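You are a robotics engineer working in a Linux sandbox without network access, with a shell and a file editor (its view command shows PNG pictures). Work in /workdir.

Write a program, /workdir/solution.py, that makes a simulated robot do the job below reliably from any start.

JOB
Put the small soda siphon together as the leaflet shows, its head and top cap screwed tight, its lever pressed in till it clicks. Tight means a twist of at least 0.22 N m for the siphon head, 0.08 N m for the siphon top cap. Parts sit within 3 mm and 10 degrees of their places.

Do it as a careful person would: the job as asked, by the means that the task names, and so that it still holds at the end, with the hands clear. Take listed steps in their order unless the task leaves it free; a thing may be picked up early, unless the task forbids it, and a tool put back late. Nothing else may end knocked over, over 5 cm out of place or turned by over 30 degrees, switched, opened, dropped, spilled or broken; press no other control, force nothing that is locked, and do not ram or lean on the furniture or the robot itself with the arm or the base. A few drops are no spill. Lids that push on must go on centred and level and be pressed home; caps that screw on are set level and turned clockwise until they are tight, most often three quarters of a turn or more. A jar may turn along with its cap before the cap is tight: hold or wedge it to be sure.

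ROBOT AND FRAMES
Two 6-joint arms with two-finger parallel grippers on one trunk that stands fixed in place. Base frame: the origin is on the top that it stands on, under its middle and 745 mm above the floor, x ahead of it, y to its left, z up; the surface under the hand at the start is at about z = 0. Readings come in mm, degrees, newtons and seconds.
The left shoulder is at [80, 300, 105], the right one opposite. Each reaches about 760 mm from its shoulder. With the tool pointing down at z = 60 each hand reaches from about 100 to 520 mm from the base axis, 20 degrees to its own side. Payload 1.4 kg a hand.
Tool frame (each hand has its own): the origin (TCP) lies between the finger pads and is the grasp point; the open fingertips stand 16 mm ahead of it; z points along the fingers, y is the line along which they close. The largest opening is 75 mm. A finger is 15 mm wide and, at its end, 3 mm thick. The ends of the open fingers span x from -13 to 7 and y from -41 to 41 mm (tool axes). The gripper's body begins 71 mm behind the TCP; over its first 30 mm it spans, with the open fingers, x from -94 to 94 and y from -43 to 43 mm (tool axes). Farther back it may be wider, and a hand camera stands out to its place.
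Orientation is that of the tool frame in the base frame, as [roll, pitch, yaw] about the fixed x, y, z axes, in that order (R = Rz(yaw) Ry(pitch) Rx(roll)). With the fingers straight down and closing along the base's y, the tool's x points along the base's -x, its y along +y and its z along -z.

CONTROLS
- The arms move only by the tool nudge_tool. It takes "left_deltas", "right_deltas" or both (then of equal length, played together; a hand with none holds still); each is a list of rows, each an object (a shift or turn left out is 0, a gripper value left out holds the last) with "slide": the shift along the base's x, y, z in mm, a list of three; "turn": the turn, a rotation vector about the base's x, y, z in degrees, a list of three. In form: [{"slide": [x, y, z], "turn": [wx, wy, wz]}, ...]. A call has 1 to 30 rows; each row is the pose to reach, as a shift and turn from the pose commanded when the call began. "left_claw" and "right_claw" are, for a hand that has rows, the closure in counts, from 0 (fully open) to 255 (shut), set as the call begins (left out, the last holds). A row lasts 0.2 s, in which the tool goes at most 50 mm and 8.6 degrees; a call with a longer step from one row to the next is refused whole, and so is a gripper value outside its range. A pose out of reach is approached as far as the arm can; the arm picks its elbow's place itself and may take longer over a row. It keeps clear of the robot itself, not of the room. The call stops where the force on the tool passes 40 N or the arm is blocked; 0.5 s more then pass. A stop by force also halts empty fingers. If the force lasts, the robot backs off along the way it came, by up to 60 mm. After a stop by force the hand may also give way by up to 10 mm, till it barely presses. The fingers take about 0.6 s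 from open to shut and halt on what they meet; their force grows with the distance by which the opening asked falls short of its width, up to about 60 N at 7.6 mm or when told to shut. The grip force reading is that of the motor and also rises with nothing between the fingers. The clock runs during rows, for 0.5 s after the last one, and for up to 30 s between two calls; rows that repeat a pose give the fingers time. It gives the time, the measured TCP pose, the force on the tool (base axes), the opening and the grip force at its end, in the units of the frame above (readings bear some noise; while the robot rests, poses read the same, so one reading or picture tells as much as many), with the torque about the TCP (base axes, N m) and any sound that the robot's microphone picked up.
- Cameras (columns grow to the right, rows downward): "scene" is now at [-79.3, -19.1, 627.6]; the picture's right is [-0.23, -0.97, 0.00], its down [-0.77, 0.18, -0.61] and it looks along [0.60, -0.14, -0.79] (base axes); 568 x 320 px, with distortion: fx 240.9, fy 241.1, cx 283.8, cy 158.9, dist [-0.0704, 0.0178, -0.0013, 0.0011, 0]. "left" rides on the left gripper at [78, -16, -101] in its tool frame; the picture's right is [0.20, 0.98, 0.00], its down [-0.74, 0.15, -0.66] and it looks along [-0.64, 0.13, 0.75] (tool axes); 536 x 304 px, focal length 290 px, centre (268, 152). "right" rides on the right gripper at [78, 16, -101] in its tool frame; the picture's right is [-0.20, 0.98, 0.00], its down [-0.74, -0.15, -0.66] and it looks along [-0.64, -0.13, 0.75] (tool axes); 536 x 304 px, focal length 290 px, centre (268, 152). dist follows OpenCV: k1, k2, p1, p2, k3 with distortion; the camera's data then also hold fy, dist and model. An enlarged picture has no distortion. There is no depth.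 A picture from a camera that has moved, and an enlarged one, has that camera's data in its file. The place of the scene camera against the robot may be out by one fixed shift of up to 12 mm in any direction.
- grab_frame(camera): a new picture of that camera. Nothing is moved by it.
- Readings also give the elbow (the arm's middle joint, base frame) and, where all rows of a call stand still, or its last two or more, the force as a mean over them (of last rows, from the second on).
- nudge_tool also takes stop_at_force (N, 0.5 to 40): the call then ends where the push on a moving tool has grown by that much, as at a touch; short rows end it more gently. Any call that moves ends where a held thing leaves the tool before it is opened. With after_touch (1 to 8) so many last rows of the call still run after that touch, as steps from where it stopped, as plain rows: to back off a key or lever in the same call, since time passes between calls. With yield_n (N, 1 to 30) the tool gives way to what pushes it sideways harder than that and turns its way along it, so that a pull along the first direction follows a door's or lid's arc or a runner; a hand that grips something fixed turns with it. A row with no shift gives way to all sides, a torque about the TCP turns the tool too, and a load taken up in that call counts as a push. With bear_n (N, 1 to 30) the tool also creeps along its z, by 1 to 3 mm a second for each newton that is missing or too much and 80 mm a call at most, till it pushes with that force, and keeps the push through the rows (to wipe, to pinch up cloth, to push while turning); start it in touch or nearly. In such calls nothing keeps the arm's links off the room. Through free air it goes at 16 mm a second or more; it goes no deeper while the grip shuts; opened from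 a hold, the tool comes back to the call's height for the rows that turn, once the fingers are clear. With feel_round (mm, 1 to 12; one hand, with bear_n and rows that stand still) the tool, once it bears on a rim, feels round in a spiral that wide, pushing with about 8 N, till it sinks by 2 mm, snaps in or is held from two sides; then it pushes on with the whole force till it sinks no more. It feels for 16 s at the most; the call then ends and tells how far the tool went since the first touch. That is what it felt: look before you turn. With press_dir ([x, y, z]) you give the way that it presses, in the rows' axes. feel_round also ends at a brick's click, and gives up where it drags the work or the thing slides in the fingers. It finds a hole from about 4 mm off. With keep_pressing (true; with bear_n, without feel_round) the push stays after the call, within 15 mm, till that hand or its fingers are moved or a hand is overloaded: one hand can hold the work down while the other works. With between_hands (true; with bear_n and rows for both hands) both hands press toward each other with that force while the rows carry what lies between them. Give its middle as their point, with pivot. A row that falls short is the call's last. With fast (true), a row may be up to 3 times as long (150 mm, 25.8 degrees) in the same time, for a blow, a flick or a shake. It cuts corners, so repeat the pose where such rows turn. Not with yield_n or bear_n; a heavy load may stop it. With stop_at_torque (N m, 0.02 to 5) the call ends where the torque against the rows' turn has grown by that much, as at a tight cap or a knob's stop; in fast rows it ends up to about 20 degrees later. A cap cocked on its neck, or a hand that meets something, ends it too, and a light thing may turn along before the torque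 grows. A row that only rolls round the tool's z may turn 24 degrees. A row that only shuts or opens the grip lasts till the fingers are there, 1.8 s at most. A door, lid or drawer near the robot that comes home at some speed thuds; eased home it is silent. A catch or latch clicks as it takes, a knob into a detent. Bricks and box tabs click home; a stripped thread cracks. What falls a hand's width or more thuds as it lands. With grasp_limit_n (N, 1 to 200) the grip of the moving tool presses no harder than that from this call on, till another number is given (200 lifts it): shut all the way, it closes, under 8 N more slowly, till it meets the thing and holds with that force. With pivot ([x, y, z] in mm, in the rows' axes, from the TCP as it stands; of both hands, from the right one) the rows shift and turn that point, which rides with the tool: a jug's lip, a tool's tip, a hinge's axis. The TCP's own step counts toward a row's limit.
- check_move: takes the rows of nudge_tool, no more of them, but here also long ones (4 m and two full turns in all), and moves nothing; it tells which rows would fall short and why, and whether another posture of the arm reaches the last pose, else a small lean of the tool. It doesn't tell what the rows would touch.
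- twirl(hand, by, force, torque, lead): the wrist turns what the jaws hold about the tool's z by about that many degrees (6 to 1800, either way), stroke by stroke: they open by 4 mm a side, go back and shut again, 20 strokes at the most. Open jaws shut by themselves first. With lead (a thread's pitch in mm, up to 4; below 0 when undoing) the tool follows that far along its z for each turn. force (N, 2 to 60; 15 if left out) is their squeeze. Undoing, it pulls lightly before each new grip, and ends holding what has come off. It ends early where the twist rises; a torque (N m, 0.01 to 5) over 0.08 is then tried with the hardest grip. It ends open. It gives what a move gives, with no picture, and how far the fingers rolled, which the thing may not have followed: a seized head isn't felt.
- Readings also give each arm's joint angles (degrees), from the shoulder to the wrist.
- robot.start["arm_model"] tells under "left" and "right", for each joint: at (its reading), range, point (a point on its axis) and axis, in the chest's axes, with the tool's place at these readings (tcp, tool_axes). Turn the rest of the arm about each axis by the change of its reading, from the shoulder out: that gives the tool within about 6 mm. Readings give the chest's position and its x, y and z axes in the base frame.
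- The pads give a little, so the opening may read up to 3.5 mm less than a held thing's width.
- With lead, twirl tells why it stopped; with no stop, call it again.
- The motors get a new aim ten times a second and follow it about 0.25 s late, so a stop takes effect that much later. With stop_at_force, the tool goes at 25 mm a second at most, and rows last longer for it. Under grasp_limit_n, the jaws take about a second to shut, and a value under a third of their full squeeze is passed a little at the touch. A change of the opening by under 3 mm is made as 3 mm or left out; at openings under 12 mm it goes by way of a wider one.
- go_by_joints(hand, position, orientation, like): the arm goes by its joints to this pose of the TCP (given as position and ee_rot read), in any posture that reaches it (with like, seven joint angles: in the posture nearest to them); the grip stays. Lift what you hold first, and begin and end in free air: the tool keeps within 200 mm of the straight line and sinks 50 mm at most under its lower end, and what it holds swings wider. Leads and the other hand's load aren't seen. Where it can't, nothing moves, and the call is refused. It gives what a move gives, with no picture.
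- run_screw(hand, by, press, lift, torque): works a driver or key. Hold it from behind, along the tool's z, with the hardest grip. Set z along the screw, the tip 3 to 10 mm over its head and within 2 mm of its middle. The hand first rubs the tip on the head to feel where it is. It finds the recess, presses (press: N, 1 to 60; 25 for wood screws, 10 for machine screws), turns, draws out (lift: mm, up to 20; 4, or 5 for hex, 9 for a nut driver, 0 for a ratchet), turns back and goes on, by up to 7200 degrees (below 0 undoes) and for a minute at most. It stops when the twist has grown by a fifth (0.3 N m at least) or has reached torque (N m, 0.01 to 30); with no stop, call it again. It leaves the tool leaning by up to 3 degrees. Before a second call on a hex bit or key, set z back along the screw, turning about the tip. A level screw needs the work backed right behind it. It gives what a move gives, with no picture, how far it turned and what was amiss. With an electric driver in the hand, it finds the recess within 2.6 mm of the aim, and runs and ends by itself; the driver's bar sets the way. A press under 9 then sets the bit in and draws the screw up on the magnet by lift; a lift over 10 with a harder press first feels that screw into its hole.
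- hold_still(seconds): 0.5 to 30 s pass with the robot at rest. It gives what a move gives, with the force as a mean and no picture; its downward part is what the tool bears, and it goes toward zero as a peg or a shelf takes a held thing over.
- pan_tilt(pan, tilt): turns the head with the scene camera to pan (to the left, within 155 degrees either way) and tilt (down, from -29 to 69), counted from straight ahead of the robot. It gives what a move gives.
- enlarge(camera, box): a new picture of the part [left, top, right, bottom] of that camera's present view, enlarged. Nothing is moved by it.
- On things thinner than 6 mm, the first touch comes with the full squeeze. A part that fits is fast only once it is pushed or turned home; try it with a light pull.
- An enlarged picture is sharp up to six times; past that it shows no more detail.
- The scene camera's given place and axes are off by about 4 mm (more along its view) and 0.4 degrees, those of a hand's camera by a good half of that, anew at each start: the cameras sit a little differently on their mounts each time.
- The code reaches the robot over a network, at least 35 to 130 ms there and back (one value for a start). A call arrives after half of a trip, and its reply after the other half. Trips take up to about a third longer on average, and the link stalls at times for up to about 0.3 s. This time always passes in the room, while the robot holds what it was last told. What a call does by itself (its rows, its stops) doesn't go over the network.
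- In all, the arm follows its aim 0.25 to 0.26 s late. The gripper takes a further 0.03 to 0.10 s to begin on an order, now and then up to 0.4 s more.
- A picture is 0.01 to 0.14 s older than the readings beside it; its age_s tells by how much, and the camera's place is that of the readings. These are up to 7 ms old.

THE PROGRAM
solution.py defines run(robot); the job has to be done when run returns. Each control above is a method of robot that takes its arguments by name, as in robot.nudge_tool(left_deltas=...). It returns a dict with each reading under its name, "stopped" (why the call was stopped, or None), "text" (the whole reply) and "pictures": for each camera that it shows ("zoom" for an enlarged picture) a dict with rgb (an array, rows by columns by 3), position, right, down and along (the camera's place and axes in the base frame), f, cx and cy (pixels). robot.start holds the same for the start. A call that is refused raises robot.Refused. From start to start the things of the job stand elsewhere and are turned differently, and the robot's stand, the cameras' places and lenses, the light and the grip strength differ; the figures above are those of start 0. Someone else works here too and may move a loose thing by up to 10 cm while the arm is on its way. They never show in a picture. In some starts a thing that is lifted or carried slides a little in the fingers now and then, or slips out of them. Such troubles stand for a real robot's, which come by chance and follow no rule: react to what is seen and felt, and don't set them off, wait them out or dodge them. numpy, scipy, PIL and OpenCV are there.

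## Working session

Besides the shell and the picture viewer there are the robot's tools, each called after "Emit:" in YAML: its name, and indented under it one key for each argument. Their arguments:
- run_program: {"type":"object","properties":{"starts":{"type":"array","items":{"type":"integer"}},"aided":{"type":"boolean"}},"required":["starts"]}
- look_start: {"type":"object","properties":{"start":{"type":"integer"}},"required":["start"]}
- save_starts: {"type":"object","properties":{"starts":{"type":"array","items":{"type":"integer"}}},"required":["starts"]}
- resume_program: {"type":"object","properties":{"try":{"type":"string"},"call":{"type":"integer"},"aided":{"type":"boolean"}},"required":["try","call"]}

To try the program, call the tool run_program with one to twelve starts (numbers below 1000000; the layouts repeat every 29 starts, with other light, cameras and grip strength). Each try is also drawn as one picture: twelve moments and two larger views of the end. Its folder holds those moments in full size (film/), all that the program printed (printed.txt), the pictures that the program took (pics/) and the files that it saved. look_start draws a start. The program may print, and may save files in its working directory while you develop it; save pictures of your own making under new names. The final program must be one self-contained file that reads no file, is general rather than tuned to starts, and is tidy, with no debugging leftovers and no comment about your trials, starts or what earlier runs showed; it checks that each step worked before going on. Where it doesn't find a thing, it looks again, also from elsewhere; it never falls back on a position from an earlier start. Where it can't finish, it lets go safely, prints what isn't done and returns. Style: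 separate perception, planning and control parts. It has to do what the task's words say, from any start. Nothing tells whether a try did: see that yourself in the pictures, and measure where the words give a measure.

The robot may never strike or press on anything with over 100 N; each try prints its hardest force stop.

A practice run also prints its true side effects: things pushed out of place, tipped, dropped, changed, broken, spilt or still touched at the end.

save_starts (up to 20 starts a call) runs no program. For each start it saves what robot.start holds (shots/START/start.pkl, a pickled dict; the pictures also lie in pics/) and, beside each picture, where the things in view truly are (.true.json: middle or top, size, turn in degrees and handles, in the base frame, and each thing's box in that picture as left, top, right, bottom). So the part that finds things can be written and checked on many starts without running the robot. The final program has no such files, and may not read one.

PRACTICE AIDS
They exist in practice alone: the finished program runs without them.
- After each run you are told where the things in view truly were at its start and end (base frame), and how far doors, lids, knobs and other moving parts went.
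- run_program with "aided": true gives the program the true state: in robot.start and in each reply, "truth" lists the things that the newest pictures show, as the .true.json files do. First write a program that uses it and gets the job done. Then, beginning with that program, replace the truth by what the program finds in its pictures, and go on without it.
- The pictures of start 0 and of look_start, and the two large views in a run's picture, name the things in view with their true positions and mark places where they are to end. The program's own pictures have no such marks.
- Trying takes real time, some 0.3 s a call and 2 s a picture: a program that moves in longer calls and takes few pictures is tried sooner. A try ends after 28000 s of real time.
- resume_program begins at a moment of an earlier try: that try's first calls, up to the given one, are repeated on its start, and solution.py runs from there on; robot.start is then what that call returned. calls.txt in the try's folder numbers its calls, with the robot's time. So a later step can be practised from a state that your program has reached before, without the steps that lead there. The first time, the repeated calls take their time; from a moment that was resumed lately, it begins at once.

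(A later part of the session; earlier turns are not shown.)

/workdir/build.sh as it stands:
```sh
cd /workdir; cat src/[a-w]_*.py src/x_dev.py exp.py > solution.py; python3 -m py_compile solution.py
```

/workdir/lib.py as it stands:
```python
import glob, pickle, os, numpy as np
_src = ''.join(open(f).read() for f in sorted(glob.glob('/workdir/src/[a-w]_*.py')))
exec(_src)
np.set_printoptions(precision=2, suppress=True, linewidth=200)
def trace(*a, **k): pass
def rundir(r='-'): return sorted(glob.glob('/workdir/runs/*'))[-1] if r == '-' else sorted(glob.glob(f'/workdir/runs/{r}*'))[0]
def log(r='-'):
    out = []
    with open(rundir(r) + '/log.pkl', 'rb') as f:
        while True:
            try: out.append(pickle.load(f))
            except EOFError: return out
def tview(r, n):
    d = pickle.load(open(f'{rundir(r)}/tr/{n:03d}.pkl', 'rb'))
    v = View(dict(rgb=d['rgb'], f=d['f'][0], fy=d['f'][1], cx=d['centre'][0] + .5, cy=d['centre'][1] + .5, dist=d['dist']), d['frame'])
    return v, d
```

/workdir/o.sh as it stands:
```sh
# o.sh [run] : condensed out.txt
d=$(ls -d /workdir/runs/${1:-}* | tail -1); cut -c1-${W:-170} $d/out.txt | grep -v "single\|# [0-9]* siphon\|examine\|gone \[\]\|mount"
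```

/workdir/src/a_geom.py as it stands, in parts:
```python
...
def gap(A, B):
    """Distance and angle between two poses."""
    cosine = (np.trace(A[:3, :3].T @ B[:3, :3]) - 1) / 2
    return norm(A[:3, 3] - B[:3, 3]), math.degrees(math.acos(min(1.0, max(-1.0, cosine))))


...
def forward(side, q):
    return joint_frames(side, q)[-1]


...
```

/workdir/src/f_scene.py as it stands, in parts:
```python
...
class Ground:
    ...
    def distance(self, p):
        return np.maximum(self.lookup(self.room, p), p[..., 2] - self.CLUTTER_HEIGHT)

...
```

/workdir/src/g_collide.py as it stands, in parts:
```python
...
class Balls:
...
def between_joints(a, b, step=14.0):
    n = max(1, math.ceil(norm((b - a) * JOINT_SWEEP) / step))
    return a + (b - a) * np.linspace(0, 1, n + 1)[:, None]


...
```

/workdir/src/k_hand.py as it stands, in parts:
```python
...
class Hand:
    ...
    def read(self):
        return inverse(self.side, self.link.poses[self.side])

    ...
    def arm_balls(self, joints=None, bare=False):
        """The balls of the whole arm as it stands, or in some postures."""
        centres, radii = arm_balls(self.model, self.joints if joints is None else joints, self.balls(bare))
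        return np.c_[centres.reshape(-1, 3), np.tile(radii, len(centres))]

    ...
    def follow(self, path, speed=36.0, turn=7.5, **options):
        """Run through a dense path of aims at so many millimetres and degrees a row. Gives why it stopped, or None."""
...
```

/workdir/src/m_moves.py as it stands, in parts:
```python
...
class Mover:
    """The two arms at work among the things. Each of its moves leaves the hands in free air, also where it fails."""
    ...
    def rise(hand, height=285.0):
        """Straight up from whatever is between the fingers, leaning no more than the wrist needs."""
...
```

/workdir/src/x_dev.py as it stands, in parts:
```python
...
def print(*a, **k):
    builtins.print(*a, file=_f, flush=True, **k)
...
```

```bash
cd /workdir && W=165 sh o.sh 049_start3 | grep -v "hover\|compare\|  foot\|in hand" | sed -n '/STEP 2/,$p' | head -80
```

```text
===== STEP 2 put the seal in place: call 56 clock 75.3 real 43 cpu 9
  # 25 sight seal 0.82 n213 [372.54  27.35  -0.68] axis [0.51 0.03]
approach seal left 41 merit 46 lean 26 [-43.33  18.3  106.96  25.74  -4.46  -9.02]
  # 26 sight seal 0.01 n246 [382.    31.36   8.88] axis [-0.08 -0.04]
Trouble: the seal is not where it was
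  gone ['seal']
  # 28 sight seal 0.84 n181 [371.57 -61.54  -0.35] axis [0.36 0.46]
approach seal right 67 merit 46 lean 26 [ 35.21  15.63 111.49  27.15  -6.98  -7.15]
  # 29 sight seal 0.85 n237 [373.71 -58.68  -2.23] axis [0.14 0.23]
  # 30 sight seal 0.85 n243 [373.76 -59.31  -1.82] axis [0.09 0.17]
at grasp t107.9 right p [369.47 -62.59  20.93] lag [-1.05  0.76 -0.12] E [ 0.18 -0.18  0.   -0.02] F [-0.9 -0.9 -0.6] M [-0.02 -0.01 -0.04] w 50.1 0.1 None {}
lifted t111.5 right p [367.86 -63.41  42.22] lag [-1.63 -0.97 -3.69] E [-0.32 -0.43  1.54  0.01] F [-0.7 -0.4 -1.9] M [ 0.01 -0.02  0.  ] w 24.3 1.0 None {}
  # 31 inspect seal 0.78 n197 [371.52 -59.56  19.53] axis [0.31 0.45]
  # 32 inspect seal 0.79 n203 [242.46 -20.39 199.7 ] axis [0.05 0.38]
  # 33 sight bottle 0.74 n130 [240.09 -16.8   -1.43] axis [0.56 0.39]
  # 34 sight bottle 0.74 n99 [240.94 -15.74  -0.65] axis [ 0.31 -0.15]
descend 181.5 foot [  0.22   0.51 179.4 ] t141.1 right p [239.18 -20.73 201.83] lag [ 0.56  0.96 -1.56] E [-0.11 -0.21  0.87  0.07] F [2.2 1.2 3. ] M [-0.04  0.02  0
  # 44 seated seal 0.76 n169 [241.45 -15.63 178.94] axis [-0.32 -0.28]
seated seal (array([ 0.43,  0.29, -0.06]), array([-0.32, -0.28]))
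===== STEP 3 put the tube in place: call 116 clock 146.1 real 86 cpu 16
  # 45 sight tube 0.76 n150 [328.3  129.05  12.18] axis [0.01 0.  ]
approach tube left 44 merit 46 lean 70 [-36.94 -42.99 144.     5.58  -5.62   0.45]
  # 46 sight tube 0.54 n104 [328.19 128.65  11.66] axis [ 0.   -0.01]
  # 47 sight tube 0.61 n126 [328.43 128.93  11.42] axis [-0.01 -0.02]
at grasp t159.5 left p [320.35 131.55 181.24] lag [-1.29  0.6  -2.76] E [ 0.58 -0.19  0.05  0.  ] F [-0.5  0.2 -2.8] M [ 0.   -0.04 -0.03] w 44.1 0.1 None {}
lifted t164.4 left p [320.37 130.59 240.34] lag [-0.49 -0.26 -2.73] E [-1.02  0.52  0.36  0.06] F [ 0.   0.8 -1.9] M [-0.02 -0.03  0.  ] w 20.7 26.5 None {}
  # 48 inspect tube 0.65 n112 [329.13 127.69  69.42] axis [ 0.34 -0.21]
  # 49 inspect tube 0.74 n112 [240.09 -19.63 207.51] axis [0.09 0.27]
  # 50 sight bottle 0.75 n134 [241.09 -19.82  -0.2 ] axis [0.1  0.36]
descend 185 foot [ -0.08   0.29 185.17] t189.4 left p [237.84 -11.05 356.35] lag [-1.11  0.2  -1.5 ] E [ 0.03 -0.84  0.38  0.11] F [ 1.6 -1.5  2.2] M [0.   0.02 0.03
descend 35 foot [ 0.51 -2.35 35.32] t194.4 left p [237.38 -11.55 206.34] lag [-0.36  0.32  1.69] E [ 0.42 -1.48 -0.44  0.08] F [-0.5 -0.3  2.6] M [0.08 0.04 0.  ] w 
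  # 60 seated tube 0.55 n77 [239.46 -21.6   24.98] axis [0.59 0.92]
seated tube (array([-1.95, -2.82, -0.02]), array([0.59, 0.92]))
===== STEP 4 put the head in place: call 160 clock 199.4 real 114 cpu 20
  # 61 sight head 0.69 n247 [216.29 276.11  27.09] axis [ -1.72 -55.53]
approach head left 23 merit 43 lean 88 [-48.79  -3.05 135.19  55.95  -9.25  45.49]
  # 62 sight head 0.69 n221 [215.54 276.06  27.82] axis [ -1.72 -55.35]
  # 63 sight head 0.68 n341 [216.1  275.86  27.22] axis [ -1.78 -55.36]
at grasp t213.3 left p [214.54 227.15  23.15] lag [-0.11 -1.01  1.55] E [ 0.74  0.73 -1.6   0.07] F [0.5 1.1 2.5] M [ 0.07  0.06 -0.05] w 43.8 0.1 None {}
lifted t217.2 left p [213.93 227.84  44.66] lag [-0.66 -0.47 -2.29] E [-0.29 -0.33  2.01 -0.04] F [ 0.8 -0.5 -1.7] M [-0.04 -0.04  0.  ] w 24.9 55.8 None {}
  # 64 inspect head 0.58 n367 [216.06 275.49  49.79] axis [ -2.25 -55.32]
  # 65 inspect head 0.69 n367 [242.04 -19.07 216.62] axis [-0.49 -0.13]
  # 66 sight bottle 0.67 n242 [238.48 -16.96   0.1 ] axis [ 0.98 -0.02]
descend 196 foot [ -0.65   0.15 195.88] t241.4 left p [236.83 -10.08 242.73] lag [-0.73  0.1   0.32] E [ 1.98 -0.54  0.81 -0.29] F [ 0.3 -0.3  0.5] M [0.07 0.07 0.  
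descend 194 foot [ -0.99   0.58 192.87] t242.2 left p [236.45  -9.72 239.73] lag [-1.11  0.43 -0.69] E [ 2.45 -0.92  0.73 -0.37] F [ 0.4 -0.4  0.3] M [0.03 0.06 0.  
descend 185 foot [  0.25   1.06 185.04] t263.5 left p [237.51  -9.06 232.05] lag [-0.82  0.96  0.96] E [ 1.55 -3.27  0.68  0.02] F [1.4 0.2 0.1] M [ 0.05  0.05 -0.03
descend 181 foot [ -0.33   0.47 181.33] t264.5 left p [236.86  -9.61 228.33] lag [-1.46  0.4   1.26] E [ 1.54 -2.85  0.66 -0.02] F [0.4 1.2 0.5] M [ 0.05  0.05 -0.03
Trouble: the right hand fell short of its goal
  # 90 sight head 0.10 n235 [ 328.56 -100.18   25.65] axis [-12.56  54.54]
Trouble: the head is not where it was
  gone ['head']
  # 98 sight head 0.08 n304 [310.04 -38.92  19.56] axis [-37.66  43.15]
Trouble: the head is not where it was
  gone ['head']
Trouble: there is no way to grip the head
Trouble: there is no way to grip the head
Trouble: there is no way to grip the head
Not done: put the head in place; screw the head tight; put the plunger in place; put the lever in place; put the spring in place; put the cap in place; screw the cap
```

```bash
cd /workdir && cat > lg.py <<'EOF'
# lg.py run t0 t1 : the moves between two clock times
import sys
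from lib import *
for e in log(sys.argv[1]):
    if float(sys.argv[2])<=e['t']<=float(sys.argv[3]):
        a=e['aims'][-1]
        print(f"{e['t']:.1f} {e['side'][0]} n{len(e['aims'])} p",forward(e['side'],e['q'])[:3,3].round(0),'aim',a.round(0),'q-aim',(e['q']-a).round(1),'F',e['F'].round(0),e['stopped'] or '',e['o'] or '')
EOF
python3 lg.py 049_start3 264 285 | cut -c1-190; grep -n "# 8[0-9] " runs/049_start3/out.txt
```

```text
264.5 l n2 p [229. -14. 251.] aim [-61. -36. 147. -24.   2.   2.] q-aim [-0.3 -0.2  0.   1.7 -0.1  0.2] F [0. 1. 0.]  
265.7 l n3 p [229. -13. 251.] aim [-61. -36. 147. -22.   2.   2.] q-aim [ 0.1 -0.1  0.2 -0.2  0.1 -0.1] F [-1. -0. -1.]  
266.7 l n1 p [229. -13. 251.] aim [-61. -36. 147. -22.   2.   2.] q-aim [ 0.  -0.1  0.2 -0.2  0.1 -0.1] F [-0.  0. -1.]  {'left_claw': 105, 'grasp_limit_n': 200}
268.2 l n5 p [212.  17. 254.] aim [-61. -47. 150. -15.   2.   2.] q-aim [-0.6  0.1 -0.2 -0.3 -0.8  0.1] F [ 0. -2.  2.]  
269.6 l n1 p [212.  17. 254.] aim [-61. -47. 150. -15.   2.   2.] q-aim [-0.6  0.1 -0.2 -0.3 -0.8  0.1] F [-0. -2.  1.]  {'left_claw': 0, 'grasp_limit_n': 200}
273.8 r n22 p [ 226. -341.  565.] aim [ -0. -20.  40.  85.   0.   0.] q-aim [ -8.7  -3.1  -0.3 -13.7   7.8   9.9] F [ 1.  0. -8.]  
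274.5 r n1 p [ 226. -340.  565.] aim [ -0. -20.  40.  85.   0.   0.] q-aim [ -7.9  -3.   -0.3 -13.7   8.5   9.9] F [-0.  0. -2.]  
275.3 l n1 p [211.  16. 254.] aim [-61. -47. 150. -15.   1.   3.] q-aim [-0.3  0.  -0.  -0.1 -0.1 -0. ] F [ 0.  2. -2.]  
276.1 r n1 p [ 226. -340.  565.] aim [-11. -23.  40.  71.   5.  10.] q-aim [ 5.7 -0.3  0.5 -0.3  5.5 -0.2] F [-1.  1.  2.]  
143:  # 80 single 0.61 n191 [241.4  -17.42 193.36] axis [-0.98  0.03]
147:  # 81 siphon left 0.67 n193 [241.92 -16.18  -0.21] axis [-0.23 -0.19]
148:  # 82 single 0.73 n403 [242.34 -16.49 192.03] axis [ 0.12 -0.39]
149:  # 83 siphon right 0.52 n306 [236.88 -16.06  -1.21] axis [ 0.65 -0.25]
150:  # 84 single 0.65 n202 [243.38 -16.75 191.94] axis [ 0.28 -0.08]
156:  # 85 siphon right 0.81 n31 [240.18 -17.3   -1.7 ] axis [-0.09  0.27]
159:  # 86 examine head c0.35 0.40 n156 [407.78  -5.63  20.  ] axis [ -0.48 -57.29]
160:  # 87 examine head c0.38 0.35 n51 [-51.03 645.53  26.57] axis [54.03 13.46]
161:  # 88 examine head c0.00 0.49 n112 [136.55 466.18  27.28] axis [ 33.57 -43.84]
162:  # 89 examine head c0.64 0.41 n46 [333.89 -73.33  26.46] axis [-28.97  47.58]
```

```bash
cd /workdir && for s in 9 10; do W=165 sh o.sh 049_start$s | grep -v "hover\|compare\|  foot\|in hand" | sed -n '/STEP 7/,$p' | head -40; done
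```

```text
===== STEP 7 put the lever in place: call 418 clock 558.8 real 435 cpu 46
   spin [(176.2, 12, 0.48, 0.23), (-30.1, -13, 0.2, 0.49), (-143.7, -13, 0.15, 0.43), (-68.3, -21, 0.13, 0.39)]
lever merits [ 40.  41.  43.  43.  44.  44.  43.  43.  41.  39. -99. -99. -99. -99. -99. -99. -99. -99. -99. -99. -99. -99. -99. -99. -99.  41.  42.  44.  44.  44.  
  # 121 sight lever 0.77 n201 [268.95 -75.56  -1.7 ] axis [-0.42 -0.22]
approach lever left 2 merit 40 lean 47 [-67.8   34.48  88.43  48.81 -45.18 -70.63]
  # 122 sight lever 0.75 n245 [268.77 -74.85  -1.45] axis [-0.45 -0.07]
  # 123 sight lever 0.73 n282 [270.73 -74.24  -1.09] axis [-0.41 -0.1 ]
at grasp t578.7 left p [289.58 -71.02  16.31] lag [-1.08 -1.55  1.61] E [0.47 0.16 0.1  0.18] F [-0.7 -0.9  1.5] M [0.03 0.03 0.04] w 35.0 0.0 None {}
lifted t582.5 left p [290.26 -69.67  35.17] lag [ 0.43  1.17 -4.05] E [-0.72 -0.11  1.38  0.04] F [ 1.1 -8.7 -1.4] M [-0.02 -0.01  0.05] w 12.7 44.1 None {}
  # 124 inspect lever 0.68 n200 [269.49 -73.58  19.87] axis [-0.07 -0.51]
Trouble: the spout cannot be seen
  # 125 inspect lever 0.70 n200 [269.   -73.84  19.32] axis [ 0.22 -0.49]
  gone ['bottle']
Trouble: the spout cannot be seen
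  # 127 inspect lever 0.70 n200 [268.86 -73.99  19.47] axis [ 0.21 -0.41]
  gone ['bottle']
Trouble: the spout cannot be seen
  # 129 inspect lever 0.69 n200 [269.03 -73.99  19.46] axis [ 0.21 -0.46]
  gone ['bottle']
Trouble: the spout cannot be seen
  # 131 inspect lever 0.70 n200 [268.94 -74.13  19.48] axis [ 0.24 -0.5 ]
  gone ['bottle']
Trouble: the spout cannot be seen
  # 133 inspect lever 0.71 n200 [269.06 -74.11  19.45] axis [ 0.19 -0.4 ]
  gone ['bottle']
Trouble: the spout cannot be seen
  # 135 inspect lever 0.70 n200 [ 250.9  -116.92   25.43] axis [ 0.22 -0.55]
put down t602.1 left p [ 270.36 -120.84   15.21] lag [1.79 0.01 3.93] E [ 0.67 -0.72 -0.67 -0.  ] F [0.7 0.1 1.6] M [ 0.1   0.07 -0.04] w 12.7 44.2 None {}
  # 136 sight lever 0.79 n230 [ 249.09 -120.56    0.17] axis [-0.32  0.31]
Not done: put the lever in place; put the spring in place; put the cap in place; screw the cap tight; take the hands clear
===== STEP 7 put the lever in place: call 360 clock 515.0 real 416 cpu 46
   spin [(-163.7, 11, 0.54, 0.28), (143.4, -12, 0.14, 0.34), (-109.2, -12, 0.2, 0.47), (64.4, -16, 0.14, 0.6)]
lever merits [-99. -99. -99. -99. -99. -99. -99. -99. -99. -99.  37.  41.  43.  44.  44.  45.  44.  43.  42.  37.  34.  40.  43.  45.  45.  45.  45.  45.  43.  40.  
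  # 119 sight bottle 0.72 n290 [303.68  -6.49  -0.4 ] axis [-0.19 -0.05]
  # 120 sight bottle 0.63 n261 [298.14 -11.05   0.09] axis [0.09 0.37]
Trouble: the left hand is held back
   spin [(-163.4, 19, 0.55, 0.26), (153.4, -6, 0.22, 0.27), (42.0, -8, 0.23, 0.76), (11.4, -15, 0.2, 0.34)]
lever merits [-99. -99. -99. -99. -99. -99. -99. -99. -99. -99.  36.  41.  43.  44.  44.  45.  44.  43.  42.  37.  33.  40.  43.  45.  45.  45.  45.  44.  43.  40.  
Trouble: the left hand fell short of its goal
   spin [(-163.8, 28, 0.52, 0.21), (155.6, -14, 0.16, 0.36), (127.8, -3, 0.27, 0.36), (-108.3, -11, 0.14, 0.95)]
lever merits [-99. -99. -99. -99. -99. -99. -99. -99. -99. -99.  37.  41.  43.  44.  45.  45.  44.  43.  42.  37.  34.  40.  43.  45.  45.  45.  45.  44.  43.  39.  
  # 127 sight bottle 0.71 n327 [302.61  -8.2    0.28] axis [-0.37 -0.01]
  # 128 sight bottle 0.67 n275 [299.31 -10.73   0.42] axis [-0.08  0.4 ]
Trouble: the left hand is held back
   spin [(-165.3, 20, 0.58, 0.22), (152.2, -14, 0.17, 0.23), (128.5, -14, 0.21, 0.29), (-44.5, -20, 0.18, 0.52)]
lever merits [-99. -99. -99. -99. -99. -99. -99. -99. -99. -99.  38.  41.  43.  44.  45.  45.  44.  43.  41.  36.  34.  41.  43.  45.  45.  45.  45.  44.  42.  39. -
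Trouble: the left hand fell short of its goal
   spin [(-165.2, 30, 0.65, 0.2), (153.4, 1, 0.31, 0.29), (127.1, -1, 0.29, 0.49), (86.9, -18, 0.17, 0.38)]
lever merits [-99. -99. -99. -99. -99. -99. -99. -99. -99. -99.  38.  41.  43.  44.  45.  45.  44.  43.  41.  36.  34.  40.  43.  45.  45.  45.  45.  44.  42.  39. -
Trouble: the left hand fell short of its goal
   spin [(-165.3, 37, 0.59, 0.2), (60.4, -13, 0.18, 0.27), (-108.5, -13, 0.17, 0.55), (88.6, -25, 0.14, 0.21)]
lever merits [-99. -99. -99. -99. -99. -99. -99. -99. -99. -99.  38.  41.  43.  44.  45.  45.  44.  43.  41.  36.  34.  41.  43.  45.  45.  45.  45.  44.  42.  39. -
  # 138 sight bottle 0.71 n304 [303.16  -7.64   0.27] axis [-0.29  0.07]
  # 139 sight bottle 0.66 n262 [299.63 -10.03   0.5 ] axis [-0.04  0.23]
Trouble: nudge_tool was refused: row 1 steps farther than a row can; nothing moved
Not done: put the lever in place; put the spring in place; put the cap in place; screw the cap tight; take the hands clear
```

```bash
cd /workdir && python3 lg.py 049_start10 516 560 | cut -c1-150; cat > t1.py <<'EOF'
from lib import *
for e in log('049_start3'):
    if 273<e['t']<274: print(e['a0'],e['q0']); print(e['aims'][::2].round(0))
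EOF
python3 t1.py
```

```text
520.4 l n1 p [282.  -3. 291.] aim [-54.   6.  65.  70.  -1.  -3.] q-aim [ 0.   0.1 -0.1  0.3  0.   0. ] F [ 0.  1. -1.]  {'left_claw': 105, 'grasp_lim
522.8 l n9 p [304.  12. 263.] aim [-37.   9.  70.  74.  40.  55.] q-aim [-0.2 -0.2 -0.1 -0.3 -0.2 -0.7] F [-4.  0. -3.]  
525.0 l n5 p [302. -10. 237.] aim [-41.   8.  77.  65.  39.  51.] q-aim [ 0.1  0.4 -0.6  0.2 -0.1  0.1] F [-3.  0. -2.]  
528.2 l n15 p [291. -16. 238.] aim [-65.   9.  76.  67. -39. -55.] q-aim [  2.   -6.9   9.1 -11.6   7.3  15.9] F [ 0.  3. -2.]  
529.6 l n2 p [291. -16. 238.] aim [-66.  10.  75.  67. -39. -56.] q-aim [  2.6  -7.7  10.  -12.1   7.6  16.7] F [-0.  3. -2.]  
531.2 l n5 p [292. -12. 239.] aim [-63.   2.  85.  55. -32. -39.] q-aim [ 3.2 -4.8  6.  -7.4  9.4 14.2] F [ 0. -2.  1.]  
532.8 l n5 p [294.  -8. 240.] aim [-60.  -2.  91.  48. -22. -25.] q-aim [ 4.  -2.9  3.2 -3.8 11.3 12.7] F [ 1. -1.  2.]  
534.4 l n5 p [277.  12. 265.] aim [-58.  -8.  90.  51. -12. -14.] q-aim [ 4.9 -1.4  1.7 -1.7 12.2 12.5] F [-1. -1. -1.]  
536.1 l n5 p [279.  16. 268.] aim [-53. -10.  92.  49.   0.  -1.] q-aim [ 4.9  0.3 -1.   1.5 12.3 12.5] F [-4.  4. -7.]  
536.9 r n1 p [246. -71. 275.] aim [ 56. -32. 111.  41.  11.   6.] q-aim [-0.1 -0.1  0.   0.1 -0.  -0. ] F [-2. -1. -3.]  
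543.4 l n9 p [308.  17. 272.] aim [-37.   9.  70.  74.  40.  55.] q-aim [ 1.5  4.4 -8.9 10.4  3.1 14.7] F [-1. -0. -2.]  
544.2 l n1 p [309.  17. 271.] aim [-37.   9.  70.  74.  40.  55.] q-aim [ 1.6  4.4 -9.  10.5  3.1 14.8] F [-2. -1. -3.]  
545.0 l n1 p [309.  17. 272.] aim [-36.  13.  61.  84.  43.  70.] q-aim [-0.   0.1 -0.1  0.1  0.   0. ] F [-2.  1. -4.]  
545.8 r n1 p [246. -70. 275.] aim [ 56. -32. 111.  41.  11.   6.] q-aim [-0.1 -0.   0.   0.   0.   0. ] F [0. 0. 0.]  
551.7 l n3 p [299.  17. 258.] aim [-37.   9.  70.  74.  40.  55.] q-aim [ 0.6  0.6 -0.7  3.2  1.4  0.6] F [ 3. -1.  3.]  
553.8 l n5 p [292.  -7. 233.] aim [-41.   8.  77.  64.  39.  50.] q-aim [ 0.4  0.3 -0.3  2.9  1.3  0.2] F [ 2. -1.  1.]  
557.4 l n16 p [282. -15. 237.] aim [-66.  10.  75.  67. -39. -56.] q-aim [  2.  -10.   12.9 -13.3   8.1  13.4] F [ 1.  3. -1.]  
558.6 l n1 p [282. -15. 237.] aim [-66.  10.  75.  67. -39. -56.] q-aim [  2.   -9.9  12.8 -13.3   8.1  13.6] F [ 0.  2. -1.]  
560.0 l n4 p [275.  -9. 236.] aim [-64.   0.  88.  54. -31. -43.] q-aim [ 2.8 -7.   8.6 -8.7  9.9 11. ] F [ 1. -3.  2.]  
[ 92.14 -15.06 100.88  73.01  54.82  67.53] [ 91.84 -15.31 100.87  72.65  54.43  66.59]
[[ 91. -16. 102.  73.  53.  66.]
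 [ 82. -17. 102.  74.  46.  61.]
 [ 69. -18.  92.  74.  41.  53.]
 [ 57. -19.  83.  73.  37.  45.]
 [ 45. -20.  75.  72.  33.  38.]
 [ 34. -21.  66.  72.  29.  30.]
 [ 22. -22.  58.  71.  24.  23.]
 [ 11. -23.  49.  71.  20.  16.]
 [ -1. -24.  41.  70.  16.   9.]
 [ -1. -23.  40.  76.   9.   4.]
 [ -0. -20.  40.  84.   2.   1.]]
```

```bash
cd /workdir && sed -n 128,200p src/a_geom.py; sed -n 1,54p src/g_collide.py; sed -n 95,180p src/g_collide.py
```

```text
# =====================================================================================
# Kinematics: joints are (swing, shoulder, elbow, wrist pitch, wrist yaw, roll)
# =====================================================================================

ARM_BASE = {'left': np.array([60.0, 300.0, 105.0]), 'right': np.array([60.0, -300.0, 105.0])}
SHOULDER_OUT, UPPER_ARM, WRIST_LINK = 20.0, 264.0, 74.0
FOREARM, FOREARM_BEND = math.hypot(60, 245), math.degrees(math.atan2(60, 245))
WRIST_TO_TCP = np.array([44.0, 0.0, 166.3])
JOINT_LOW = np.array([-148.0, -88.0, 2.0, -88.0, -88.0, -118.0])
JOINT_HIGH = np.array([148.0, 118.0, 175.0, 88.0, 88.0, 118.0])
JOINT_SPRING = np.radians([80.0, 80.0, 80.0, 10.0, 10.0, 10.0])
JOINT_FRICTION = np.array([0.3, 0.45, 0.45, 0.05, 0.04, 0.04])


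def joint_frames(side, q):
    """Frames at the shoulder, the elbow, the wrist's pitch joint, the wrist's middle and the TCP."""
    swing = rot_z(q[0])
    shoulder = pose(ARM_BASE[side] + swing[:, 0] * SHOULDER_OUT, swing @ rot_y(q[1]))
    elbow = pose(apply(shoulder, (0, 0, UPPER_ARM)), swing @ rot_y(q[1] + q[2]))
    pitch = pose(apply(elbow, (-60, 0, 245)), swing @ rot_y(q[1] + q[2] + q[3]))
    wrist = pose(apply(pitch, (0, 0, WRIST_LINK)), pitch[:3, :3] @ rot_x(q[4]))
    tool = wrist[:3, :3] @ rot_z(q[5])
    return shoulder, elbow, pitch, wrist, pose(wrist[:3, 3] + tool @ WRIST_TO_TCP, tool)


def forward(side, q):
    return joint_frames(side, q)[-1]


def inverse(side, T):
    """The joint angles that reach a TCP pose, whatever their limits; None where the arm is too short."""
    w = T[:3, 3] - T[:3, :3] @ WRIST_TO_TCP - ARM_BASE[side]
    swing = heading(w)
    R = rot_z(-swing) @ T[:3, :3]
    yaw = math.degrees(math.asin(max(-1.0, min(1.0, -R[1, 2]))))
    pitch = math.degrees(math.atan2(R[0, 2], R[2, 2]))
    pitch += 360.0 if pitch < -60 else 0.0
    roll = math.degrees(math.atan2(R[1, 0], R[1, 1]))
    out = math.hypot(w[0], w[1]) - SHOULDER_OUT - WRIST_LINK * math.sin(math.radians(pitch))
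    up = w[2] - WRIST_LINK * math.cos(math.radians(pitch))
    cosine = (out * out + up * up - UPPER_ARM ** 2 - FOREARM ** 2) / (2 * UPPER_ARM * FOREARM)
    if abs(cosine) > 1:
        return None
    bend = math.acos(cosine)
    shoulder = math.degrees(math.atan2(out, up) - math.atan2(FOREARM * math.sin(bend), UPPER_ARM + FOREARM * cosine))
    elbow = math.degrees(bend) + FOREARM_BEND
    return np.array([swing, shoulder, elbow, pitch - shoulder - elbow, yaw, roll])


def levers(side, q, point):
    """Each joint's torque (N m) for a unit force (N) at a point of the tool's frame and for a unit torque, along x, y and z."""
    shoulder, elbow, pitch, wrist, tool = joint_frames(side, q)
    axes = np.array([EZ, shoulder[:3, 1], elbow[:3, 1], pitch[:3, 1], wrist[:3, 0], wrist[:3, 2]])
    centres = np.array([ARM_BASE[side]] + [F[:3, 3] for F in (shoulder, elbow, pitch, wrist, wrist)])
    return np.c_[np.cross(axes, apply(tool, point) - centres) / 1000, axes]


def joint_margin(q):
    """How far the nearest joint is from its limit, or the elbow from a straight arm."""
    if q is None:
        return -180.0
    return float(min(np.min(q - JOINT_LOW), np.min(JOINT_HIGH - q), q[2] - FOREARM_BEND - 12.0))


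def read_joints(side, reply):
    j = reply[side + '_joint angles']
    s = -1.0 if side == 'left' else 1.0
    return np.array([s * j[0], j[1], j[3], j[4], s * (j[5] - 90.0), s * j[6]])


def read_pose(side, reply):
    return pose(reply[side + '_position'], Rotation.from_euler('xyz', reply[side + '_ee_rot'], degrees=True).as_matrix())


# =====================================================================================
# Planning: the arms as balls, the things round them as distance functions
# =====================================================================================

LINK_BALLS = [
    [(0, 0, 60, 40), (0, 0, 110, 34), (0, 0, 160, 34), (0, 0, 210, 42), (0, 0, 264, 50)],
    [(-55, 0, 10, 48), (-60, 0, 60, 40), (-60, 0, 110, 32), (-60, 0, 155, 30), (-60, 0, 200, 32), (-60, 0, 245, 42)],
    [(-10, 0, 35, 30), (-55, 0, 40, 28), (-62, 0, 74, 40)],
    [(0, 0, 0, 33), (0, 0, 35, 31), (0, 0, 60, 30)],
]
FIRST_WRIST_BALL = len(LINK_BALLS[0]) + len(LINK_BALLS[1])
FIRST_HAND_BALL = sum(len(b) for b in LINK_BALLS)


def hand_balls(side, opening):
    """The gripper with its camera, in the tool's frame."""
    balls = [(x, y, -82, 20) for x in (-76, -44, -12) for y in (-26, 0, 26)]
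    beside = -1 if side == 'left' else 1
    balls += [(x, beside * (x + 44) / 7.5, -112, r) for x, r in ((5, 14), (30, 13), (55, 13), (84, 20))]
    for s in (-1, 1):
        finger = [(x, 15, -55, 14) for x in (-79, -55, -30, -6)]
        finger += [(-47, 9, -38, 10), (-26, 9, -36, 11), (-3, 9, -36, 10), (-30, 5, -21, 7), (-15, 5, -20, 7), (0, 5, -20, 7)]
        finger += [(-17, 3, -6, 5), (-7, 3, -6, 5), (2, 3, -6, 5), (-10, 2, 4, 4), (3, 2, 4, 4), (-4, 1.5, 13, 2.5), (4.5, 1.5, 13, 2.5)]
        balls += [(x, s * (opening / 2 + y), z, r) for x, y, z, r in finger]
    return np.array(balls, float)


def moved_balls(T, balls):
    return np.c_[apply(T, balls[:, :3]), balls[:, 3]]


def _turns(angles, axis):
    c, s = np.cos(np.radians(angles)), np.sin(np.radians(angles))
    i, j = (axis + 1) % 3, (axis + 2) % 3
    R = np.zeros((len(angles), 3, 3))
    R[:, axis, axis], R[:, i, i], R[:, j, j], R[:, i, j], R[:, j, i] = 1, c, c, -s, s
    return R


def arm_balls(model, joints, hand):
    """Centres (postures x balls x 3) and radii of an arm's balls, with those of its hand and load."""
    side, q = model.side, np.atleast_2d(joints) + model.offsets
    swing = _turns(q[:, 0], 2)
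    R = [swing @ _turns(q[:, 1:k].sum(1), 1) for k in (2, 3, 4)]
    R.append(R[2] @ _turns(q[:, 4], 0) @ _turns(q[:, 5], 2))
    p = [ARM_BASE[side] + SHOULDER_OUT * swing[:, :, 0]]
    for turn, step in zip(R, ((0, 0, UPPER_ARM), (-60, 0, 245), (0, 0, WRIST_LINK), WRIST_TO_TCP)):
        p.append(p[-1] + turn @ np.array(step, float))
    groups = [np.array(b, float) for b in LINK_BALLS] + [moved_balls(model.tool, hand)]
    centres = [at[:, None] + b[:, :3] @ turn.transpose(0, 2, 1) for at, turn, b in zip(p, R + R[-1:], groups)]
    return apply(model.base, np.concatenate(centres, 1)), np.concatenate([b[:, 3] for b in groups])

TRUNK = [Column((0, 0), 48, 60), Balls([(-z / 8, 0, z, 32) for z in range(60, 660, 30)])]
BASE_COLUMN = {side: Column(ARM_BASE[side], 50, 140) for side in SIDES}


def self_clearance(side, centres, radii):
    """How far an arm's wrist and hand stay from its own base and upper arm."""
    ends, sizes = centres[:, FIRST_WRIST_BALL + 1:], radii[FIRST_WRIST_BALL + 1:]
    upper = len(LINK_BALLS[0])
    between = np.linalg.norm(ends[:, :, None] - centres[:, None, :upper], axis=3) - radii[:upper]
    return (np.minimum(between.min(2), BASE_COLUMN[side].distance(ends)) - sizes).min(1)


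class Space:
    """What one arm, with the balls of its hand and load, has to keep clear of. Obstacles come as (obstacle, margin)."""

    def __init__(self, model, hand, obstacles):
        self.model, self.hand, self.obstacles = model, hand, obstacles

    def gaps(self, joints):
        """For each posture and obstacle: the free distance beyond the margin. The arm itself is the last obstacle."""
        centres, radii = arm_balls(self.model, joints, self.hand)
        found = [(obstacle.distance(centres) - radii).min(1) - margin for obstacle, margin in self.obstacles]
        return np.stack(found + [self_clearance(self.model.side, centres, radii) - 8], 1)

    def clearance(self, joints):
        return self.gaps(joints).min(1)


JOINT_SWEEP = np.array([8.0, 8.0, 7.0, 4.5, 3.5, 2.5])


def between_joints(a, b, step=14.0):
    n = max(1, math.ceil(norm((b - a) * JOINT_SWEEP) / step))
    return a + (b - a) * np.linspace(0, 1, n + 1)[:, None]


def plan_path(space, start, goal, margin, effort=500):
    """Corners of a path in the joints that keeps the margin, or near its ends as much as these do; None if there is none."""
    ends = np.array([start, goal])
    slack = np.minimum(space.gaps(ends), margin) - 2.0

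    def free(a, b):
        q = between_joints(a, b)
        away = np.linalg.norm((q[:, None] - ends) * JOINT_SWEEP, axis=2)
        needed = np.minimum((slack + 0.08 * np.maximum(away - 20, 0)[:, :, None]).min(1), margin)
        return bool(np.all(space.gaps(q) >= needed))

    if free(start, goal):
        return [start, goal]
    rng = np.random.default_rng(int(abs(start.sum() * 100)))
    low, high = JOINT_LOW + 4, JOINT_HIGH - 4
    low[2] = 30.0
    trees = [([start], [-1]), ([goal], [-1])]

    def grow(tree, target, stride):
        nodes, parents = tree
        i = int(np.argmin(np.linalg.norm((np.array(nodes) - target) * JOINT_SWEEP, axis=1)))
        length = norm((target - nodes[i]) * JOINT_SWEEP)
        new = target if length <= stride else nodes[i] + (target - nodes[i]) * stride / length
        if not free(nodes[i], new):
            return None
        nodes.append(new)
        parents.append(i)
        return new

    def branch(tree):
        nodes, parents = tree
        chain = [len(nodes) - 1]
        while parents[chain[-1]] >= 0:
            chain.append(parents[chain[-1]])
        return [nodes[i] for i in chain]

    for turn in range(effort):
        centre = start + (goal - start) * rng.random() + (0, -15, -10, 0, 0, 0)
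        sample = np.clip(centre + rng.normal(size=6) * (15 + 0.12 * turn), low, high)
        new = grow(trees[turn % 2], sample, 260.0)
        if new is not None and grow(trees[1 - turn % 2], new, 1e9) is not None:
            path = branch(trees[0])[::-1] + branch(trees[1])[1:]
            for _ in range(25):
                dense = np.vstack([between_joints(a, b, 60.0)[:-1] for a, b in zip(path, path[1:])] + [goal])
                owner = np.concatenate([np.full(len(between_joints(a, b, 60.0)) - 1, k) for k, (a, b) in enumerate(zip(path, path[1:]))])
                i, j = np.sort(rng.integers(0, len(owner), 2))
                if owner[i] < owner[j] and free(dense[i], dense[j]):
                    path = path[:owner[i] + 1] + [dense[i], dense[j]] + path[owner[j] + 1:]
            return path
    return None
```

```bash
cd /workdir && ls runs/049_start10 | head -30; grep -n " 52[5-9]\.[0-9] s" runs/049_start10/calls.txt | cut -c1-400; cat > t1.py <<'EOF'
from lib import *
for e in log('049_start10'):
    if 528<e['t']<528.5:
        print(e['a0'],e['q0']); print(np.c_[e['aims'].round(0),[forward('left',a)[:3,3] for a in e['aims']]]); print(e['q'],forward('left',e['q'])[:3,3])
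        print([round(gap(forward('left',e['q']),forward('left',a))[1],1) for a in e['aims']])
EOF
python3 t1.py
```

```text
calls.txt
ck_1.pkl
ck_2.pkl
ck_3.pkl
ck_4.pkl
ck_5.pkl
ck_6.pkl
ck_7.pkl
film
film.png
log.pkl
out.txt
pics
printed.txt
solution.py
tr
367:367 525.0 s nudge_tool
368:368 528.2 s nudge_tool
369:369 528.3 s enlarge
370:370 529.6 s nudge_tool
[-40.7    8.12  77.36  64.9   38.96  51.06] [-40.6    8.48  76.77  65.11  38.87  51.21]
[[-41.     6.    80.    62.    38.    48.   297.53  -9.46 235.98]
 [-42.     3.    84.    57.    34.    40.   296.79  -9.49 236.85]
 [-44.     0.    88.    51.    29.    31.   295.96  -9.64 237.7 ]
 [-46.    -2.    91.    47.    23.    23.   295.16  -9.96 238.46]
 [-48.    -4.    93.    44.    17.    16.   294.42 -10.39 239.04]
 [-50.    -5.    95.    43.    10.     9.   293.73 -10.96 239.47]
 [-52.    -6.    95.    42.     3.     2.   293.1  -11.63 239.7 ]
 [-54.    -6.    95.    42.    -4.    -5.   292.55 -12.39 239.74]
 [-57.    -5.    94.    43.   -10.   -12.   292.1  -13.24 239.56]
 [-59.    -4.    93.    45.   -17.   -19.   291.74 -14.14 239.19]
 [-61.    -2.    90.    48.   -23.   -27.   291.48 -15.1  238.62]
 [-62.     1.    87.    53.   -29.   -35.   291.35 -16.08 237.87]
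 [-64.     4.    82.    58.   -34.   -44.   291.33 -17.07 236.97]
 [-65.     8.    78.    64.   -37.   -52.   291.41 -17.92 236.06]
 [-65.     9.    76.    67.   -39.   -55.   291.47 -18.27 235.64]]
[-63.12   2.48  84.63  55.38 -31.52 -39.42] [291.  -16.1 237.6]
[85.0, 78.5, 71.1, 63.6, 56.1, 48.7, 41.2, 33.7, 26.3, 18.8, 11.4, 3.9, 3.6, 10.1, 12.9]
```

```bash
cd /workdir && cat > exp.py <<'EOF'
def run(robot):
    m = Mover(robot); L, R = m.hands['left'], m.hands['right']
    for h in (L, R): m.rise(h)
    def go(h, q):
        h.follow([h.aim] + list(between_joints(h.aim, np.array(q, float), 8.0)[1:]))
        r = h.link.readings
        builtins.print(h.side, h.read.round(0), r['stopped'], '|', r['text'][:330].replace('\n', ' / '), [k for k in r if not k.startswith(('left', 'right', 'chest'))])
    go(R, (0, -32, 100, 41, 11, 6)); go(R, (56, -32, 111, 41, 11, 6))
    go(L, (-20, -5, 60, 70, 39, 51)); go(L, (-41, 8, 77, 65, 39, 51)); go(L, (-54, -6, 95, 42, -4, -5)); go(L, (-65, 9, 76, 67, -39, -55))
    builtins.print(L.link.readings['text'][-700:])
    builtins.print((Balls(R.arm_balls()).distance(L.arm_balls()[:, :3]) - L.arm_balls()[:, 3]).min())
EOF
sh build.sh
```

```text
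(no output)
```

Emit:
run_program:
  starts: [10]

```text
start 10: the program ran to its end; ended at 20 s after 8 calls; force stops 0; side effects: none; picture: runs/050_start10/film.png
truly, at the start (base frame, mm): small siphon bottle middle [130.0, -74.0, 93.0], turned -75.0 degrees; neck seal middle [157.0, 166.0, 6.0], turned 84.0 degrees; dip tube middle [335.0, 155.0, 100.0], turned -76.0 degrees; valve plunger middle [185.0, -246.0, 19.0], turned 142.0 degrees; valve spring middle [385.0, -234.0, 8.0], turned 156.0 degrees; siphon head middle [241.0, 282.0, 13.0], turned 96.0 degrees; siphon lever middle [252.0, -229.0, 7.0], turned 139.0 degrees; siphon top cap middle [432.0, 24.0, 14.0], turned -142.0 degrees; tube stand middle [335.0, 154.0, 25.0], turned -76.0 degrees; siphon leaflet middle [521.0, 444.0, 133.0], turned -86.0 degrees; bicarbonate box middle [555.0, -470.0, 85.0], turned -100.0 degrees
truly, at the end (base frame, mm): small siphon bottle middle [130.0, -74.0, 93.0], turned -75.0 degrees; neck seal middle [157.0, 166.0, 6.0], turned 84.0 degrees; dip tube middle [335.0, 155.0, 100.0], turned -76.0 degrees; valve plunger middle [185.0, -246.0, 19.0], turned 142.0 degrees; siphon head middle [241.0, 282.0, 13.0], turned 96.0 degrees; siphon lever middle [252.0, -229.0, 7.0], turned 139.0 degrees; siphon top cap middle [432.0, 24.0, 14.0], turned -142.0 degrees; tube stand middle [335.0, 154.0, 25.0], turned -76.0 degrees
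.  51.] None | clock: 13.3 / left_position: [345.9, 113.3, 405.1] / left_ee_rot: [138.3, 52.7, 67.5] / left_contact_force: [-4.1, -0.8, -8.9] / left_wrist_torque: [-0.04, -0.04, 0.14] / left_grip_width: 75.2 / left_grip_force: 0.1 / left_joint angles: [20.2, -4.7, 0.0, 59.7, 70.2, 51.8, -50.5] / left_elbow: [58.0, 301.0, 368.1] / right_position: [248.1, -72.3,  ['stopped', 'text', 'clock', 'head pan, tilt', 'pictures']
left [-41.   8.  77.  65.  39.  51.] None | clock: 15.5 / left_position: [299.6, -9.4, 241.1] / left_ee_rot: [175.6, 47.8, 75.5] / left_contact_force: [-0.6, 0.4, 2.4] / left_wrist_torque: [0.03, -0.01, 0.12] / left_grip_width: 75.2 / left_grip_force: 0.0 / left_joint angles: [40.7, 7.5, 0.0, 77.3, 64.7, 51.1, -50.8] / left_elbow: [101.1, 264.1, 367.0] / right_position: [248.1, -72.2, 278. ['stopped', 'text', 'clock', 'head pan, tilt', 'pictures']
left [-54.  -6.  95.  42.  -4.  -5.] None | clock: 17.9 / left_position: [295.8, -10.0, 239.5] / left_ee_rot: [-178.2, 48.9, 133.5] / left_contact_force: [-0.9, 0.7, -1.2] / left_wrist_torque: [0.01, 0.03, 0.01] / left_grip_width: 75.2 / left_grip_force: 0.0 / left_joint angles: [53.8, -5.8, 0.0, 95.0, 41.9, 93.7, 4.8] / left_elbow: [56.0, 304.9, 368.0] / right_position: [248.1, -72.2, 278 ['stopped', 'text', 'clock', 'head pan, tilt', 'pictures']
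left [-62.   5.  81.  60. -30. -42.] None | clock: 19.9 / left_position: [290.7, -12.8, 233.6] / left_ee_rot: [-175.1, 43.7, 170.7] / left_contact_force: [0.1, 1.0, -0.2] / left_wrist_torque: [0.01, 0.01, -0.02] / left_grip_width: 75.2 / left_grip_force: 0.1 / left_joint angles: [62.1, 4.7, 0.0, 81.3, 60.1, 119.7, 41.5] / left_elbow: [78.9, 263.0, 368.0] / left hand out of reach, approache ['stopped', 'text', 'clock', 'head pan, tilt', 'pictures']
: [62.1, 4.7, 0.0, 81.3, 60.1, 119.7, 41.5]
left_elbow: [78.9, 263.0, 368.0]
left hand out of reach, approached as far as the arm can: row 7 (row 7: the arm would meet the other arm; short by 3.0 mm and 9.0 degrees)
right_position: [248.1, -72.2, 278.5]
right_ee_rot: [-179.1, 60.8, -135.7]
right_contact_force: [1.2, -0.2, 1.0]
right_wrist_torque: [-0.01, 0.02, 0.07]
right_grip_width: 75.2
right_grip_force: 0.0
right_joint angles: [55.8, -32.0, 0.0, 111.0, 40.8, 101.0, 5.7]
right_elbow: [-7.1, -399.2, 329.0]
left joints allow a turn about the tool's z of: [0.0, -70.0]
chest position: [0.2, 0.1, 105.1]
chest axes: [[1.0, 0.0, 0.0], [0.0, 1.0, 0.0], [0.0, 0.0, 1.0]]
head pan, tilt: [-8.0, 56.1]
-4.0270938655799675
```

```bash
cd /workdir && W=150 sh o.sh 049_start9 | grep -B7 -A5 "held back" | cut -c1-150; W=150 sh o.sh 049_start9 | grep -B2 -A2 "fell short"; for s in 2 3 9 10; do grep "STEP" runs/049_start$s/out.txt | awk '{printf "%s ", $(NF-4)} END {print ""}'; grep "seated [a-z]* (\|seated.*None\|screwed\|^site" runs/049_start$s/out.txt | tr -d '\n' | sed 's/array//g; s/seated//g'; echo; done
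```

```text
screwed [258.37  65.11 173.06] 6.317861396445575
   spin [(175.0, 34, 0.55, 0.31), (-94.1, -14, 0.18, 0.23), (98.2, -16, 0.17, 0.21), (66.5, -19, 0.16, 0.32)]
===== STEP 6 put the plunger in place: call 353 clock 483.8 real 398 cpu 38
  # 97 sight plunger 0.74 n160 [208.18 181.4   -0.18] axis [0.31 0.37]
approach plunger left 26 merit 44 lean 41 [-54.81 -34.45 151.91  39.64 -31.86 -44.43]
  # 98 sight plunger 0.67 n150 [210.65 183.55  -1.65] axis [-0.64 -1.24]
  # 99 sight plunger 0.60 n197 [210.53 183.39  -0.73] axis [-0.99 -0.3 ]
Trouble: the left hand is held back
  gone ['plunger']
Trouble: the left hand fell short of its goal
  # 101 sight plunger 0.81 n124 [208.34 182.93  -0.56] axis [-0.51  0.15]
approach plunger right 35 merit 44 lean 41 [76.75 28.59 93.37 22.07 18.41 27.77]
  # 102 sight plunger 0.65 n158 [211.8  184.67  -0.66] axis [-0.94 -0.33]
Trouble: the left hand is held back
  gone ['plunger']
Trouble: the left hand fell short of its goal
  # 101 sight plunger 0.81 n124 [208.34 182.93  -0.56] axis [-0.51  0.15]
approach plunger right 35 merit 44 lean 41 [76.75 28.59 93.37 22.07 18.41 27.77]
0.0 38.5 40.1 81.6 141.9 203.2 422.4 470.6 618.8 675.4 750.4 995.3 
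site [196.32  24.06   0.  ] [196.32  24.06   0.  ] seal (([-0.37,  0.26,  0.34]), ([0.01, 0.47])) tube (([ 1.74, -4.44, -0.12]), ([-0.61,  1.57])) head (([-0.04, -0.02,  0.31]), ([-0.14, -0.78]))screwed [199.27  27.79 172.94] 20.51719871500327 plunger (([0.22, 0.17, 0.11]), ([0.36, 0.29])) lever (([-0.25,  0.04,  0.61]), ([ 0.55, -0.61])) spring (([-0.16, -0.19,  0.4 ]), ([0.2 , 0.61])) cap (([ 0.29, -0.38,  0.25]), ([-0.08,  0.21]))screwed [194.99  24.77 224.05] 82.80751373995791
0.0 42.7 75.3 146.1 199.4 
site [240. -20.   0.] [ 106.2 -135.5    0. ] seal (([ 0.43,  0.29, -0.06]), ([-0.32, -0.28])) tube (([-1.95, -2.82, -0.02]), ([0.59, 0.92]))
0.0 39.5 78.5 123.0 176.9 264.3 483.8 558.8 
site [260.  60.   0.] [ 393.74 -169.24    0.  ] seal (([-0.01,  0.02,  0.66]), ([-0.16, -0.25])) tube (([ 0.53, -3.03, -0.03]), ([-0.2 ,  1.06])) head (([ 0.09, -0.07,  0.2 ]), ([-0.26, -0.12]))screwed [258.37  65.11 173.06] 6.317861396445575 plunger (([-0.  , -0.01,  0.46]), ([-0.43, -0.46]))
0.0 40.9 71.0 117.7 167.1 249.6 459.1 515.0 
site [300.   0.   0.] [132.28 -74.4   -0.  ] seal (([-0.9 , -0.18,  0.61]), ([-0.28,  0.46])) tube (([ 1.68, -0.01,  0.25]), ([-0.49,  0.08])) head (([-0.  ,  0.06,  0.3 ]), ([-0.15, -0.42]))screwed [300.87  -5.17 171.44] 6.533746793621554 plunger (([-0.18, -0.18,  0.44]), ([0.  , 0.03]))
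```

```bash
cd /workdir && python3 lg.py 049_start9 484 512 | cut -c1-150
```

```text
484.9 l n1 p [270.  94. 248.] aim [-30.  -7.  88.  76.  38.  52.] q-aim [-0.2  0.1  0.  -0.2 -0.1 -0.1] F [ 1. -0.  1.]  {'left_claw': 0, 'grasp_limit
487.1 l n8 p [208. 211. 104.] aim [-33. -20. 125.  70.   9.  44.] q-aim [ 0.2 -0.  -0.4  0.2  0.3  0.4] F [1. 2. 2.]  
488.7 l n1 p [207. 212. 103.] aim [-33. -20. 125.  70.   9.  44.] q-aim [ 0.2  0.1 -0.3  0.2  0.1  0.1] F [ 2. -1.  0.]  {'left_claw': 163, 'grasp_lim
492.0 l n13 p [190. 192.  84.] aim [-63. -38. 143.  58. -35. -53.] q-aim [ 0.4  0.1 -0.6  0.3  0.2  0.7] F [3. 1. 4.]  
493.7 l n4 p [202. 192.  61.] aim [-58. -37. 148.  49. -33. -48.] q-aim [-0.5  0.  -0.4  0.3 -0.6 -0.4] F [-3. -1.  3.]  
495.5 l n5 p [211. 192.  42.] aim [-52. -39. 155.  36. -26. -33.] q-aim [-1.5  0.6 -1.7  2.6 -1.9 -3.2] F [ 0. -2.  0.]  
496.3 l n1 p [211. 192.  42.] aim [-50. -40. 156.  34. -25. -30.] q-aim [-2.7  1.1 -3.   4.6 -3.5 -5.8] F [-1. -1.  1.]  
497.5 l n3 p [209. 193.  50.] aim [-53. -39. 153.  39. -28. -36.] q-aim [-2.2  1.1 -2.6  4.3 -2.8 -5.3] F [ 0.  2. -1.]  
499.5 l n7 p [184. 196. 103.] aim [-63. -41. 141.  60. -34. -50.] q-aim [-1.9  2.2 -2.9  4.5 -1.9 -5.9] F [ 2.  2. -2.]  
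500.7 l n3 p [181. 198. 112.] aim [-65. -38. 138.  65. -36. -56.] q-aim [-1.6  2.  -3.   4.6 -1.5 -5.8] F [ 1.  2. -1.]  
501.5 r n1 p [249.  -4. 141.] aim [ 39. -18. 158. -44. -41.  -0.] q-aim [-0.  -0.1  0.   0.2  0.2  0.1] F [-4. -2. -0.]  
506.0 l n14 p [245. 291. 488.] aim [ -0. -20.  40.  85.  -0.  -0.] q-aim [-10.7   1.6  -0.1   2.1 -11.1  -8.5] F [ 0.  2. -7.]  
506.8 l n1 p [245. 292. 488.] aim [ -0. -20.  40.  85.  -0.  -0.] q-aim [-10.4   1.7  -0.3   2.2 -10.8  -8.4] F [ 0.  0. -3.]  
507.6 l n1 p [245. 290. 488.] aim [-11. -18.  40.  87. -11.  -8.] q-aim [-1.3 -0.1  0.2 -0.2 -1.1 -0.1] F [0. 2. 0.]  
508.4 r n1 p [249.  -4. 141.] aim [ 39. -18. 158. -44. -41.  -0.] q-aim [-0.1  0.  -0.   0.  -0.  -0. ] F [-0. -0. -0.]  
```

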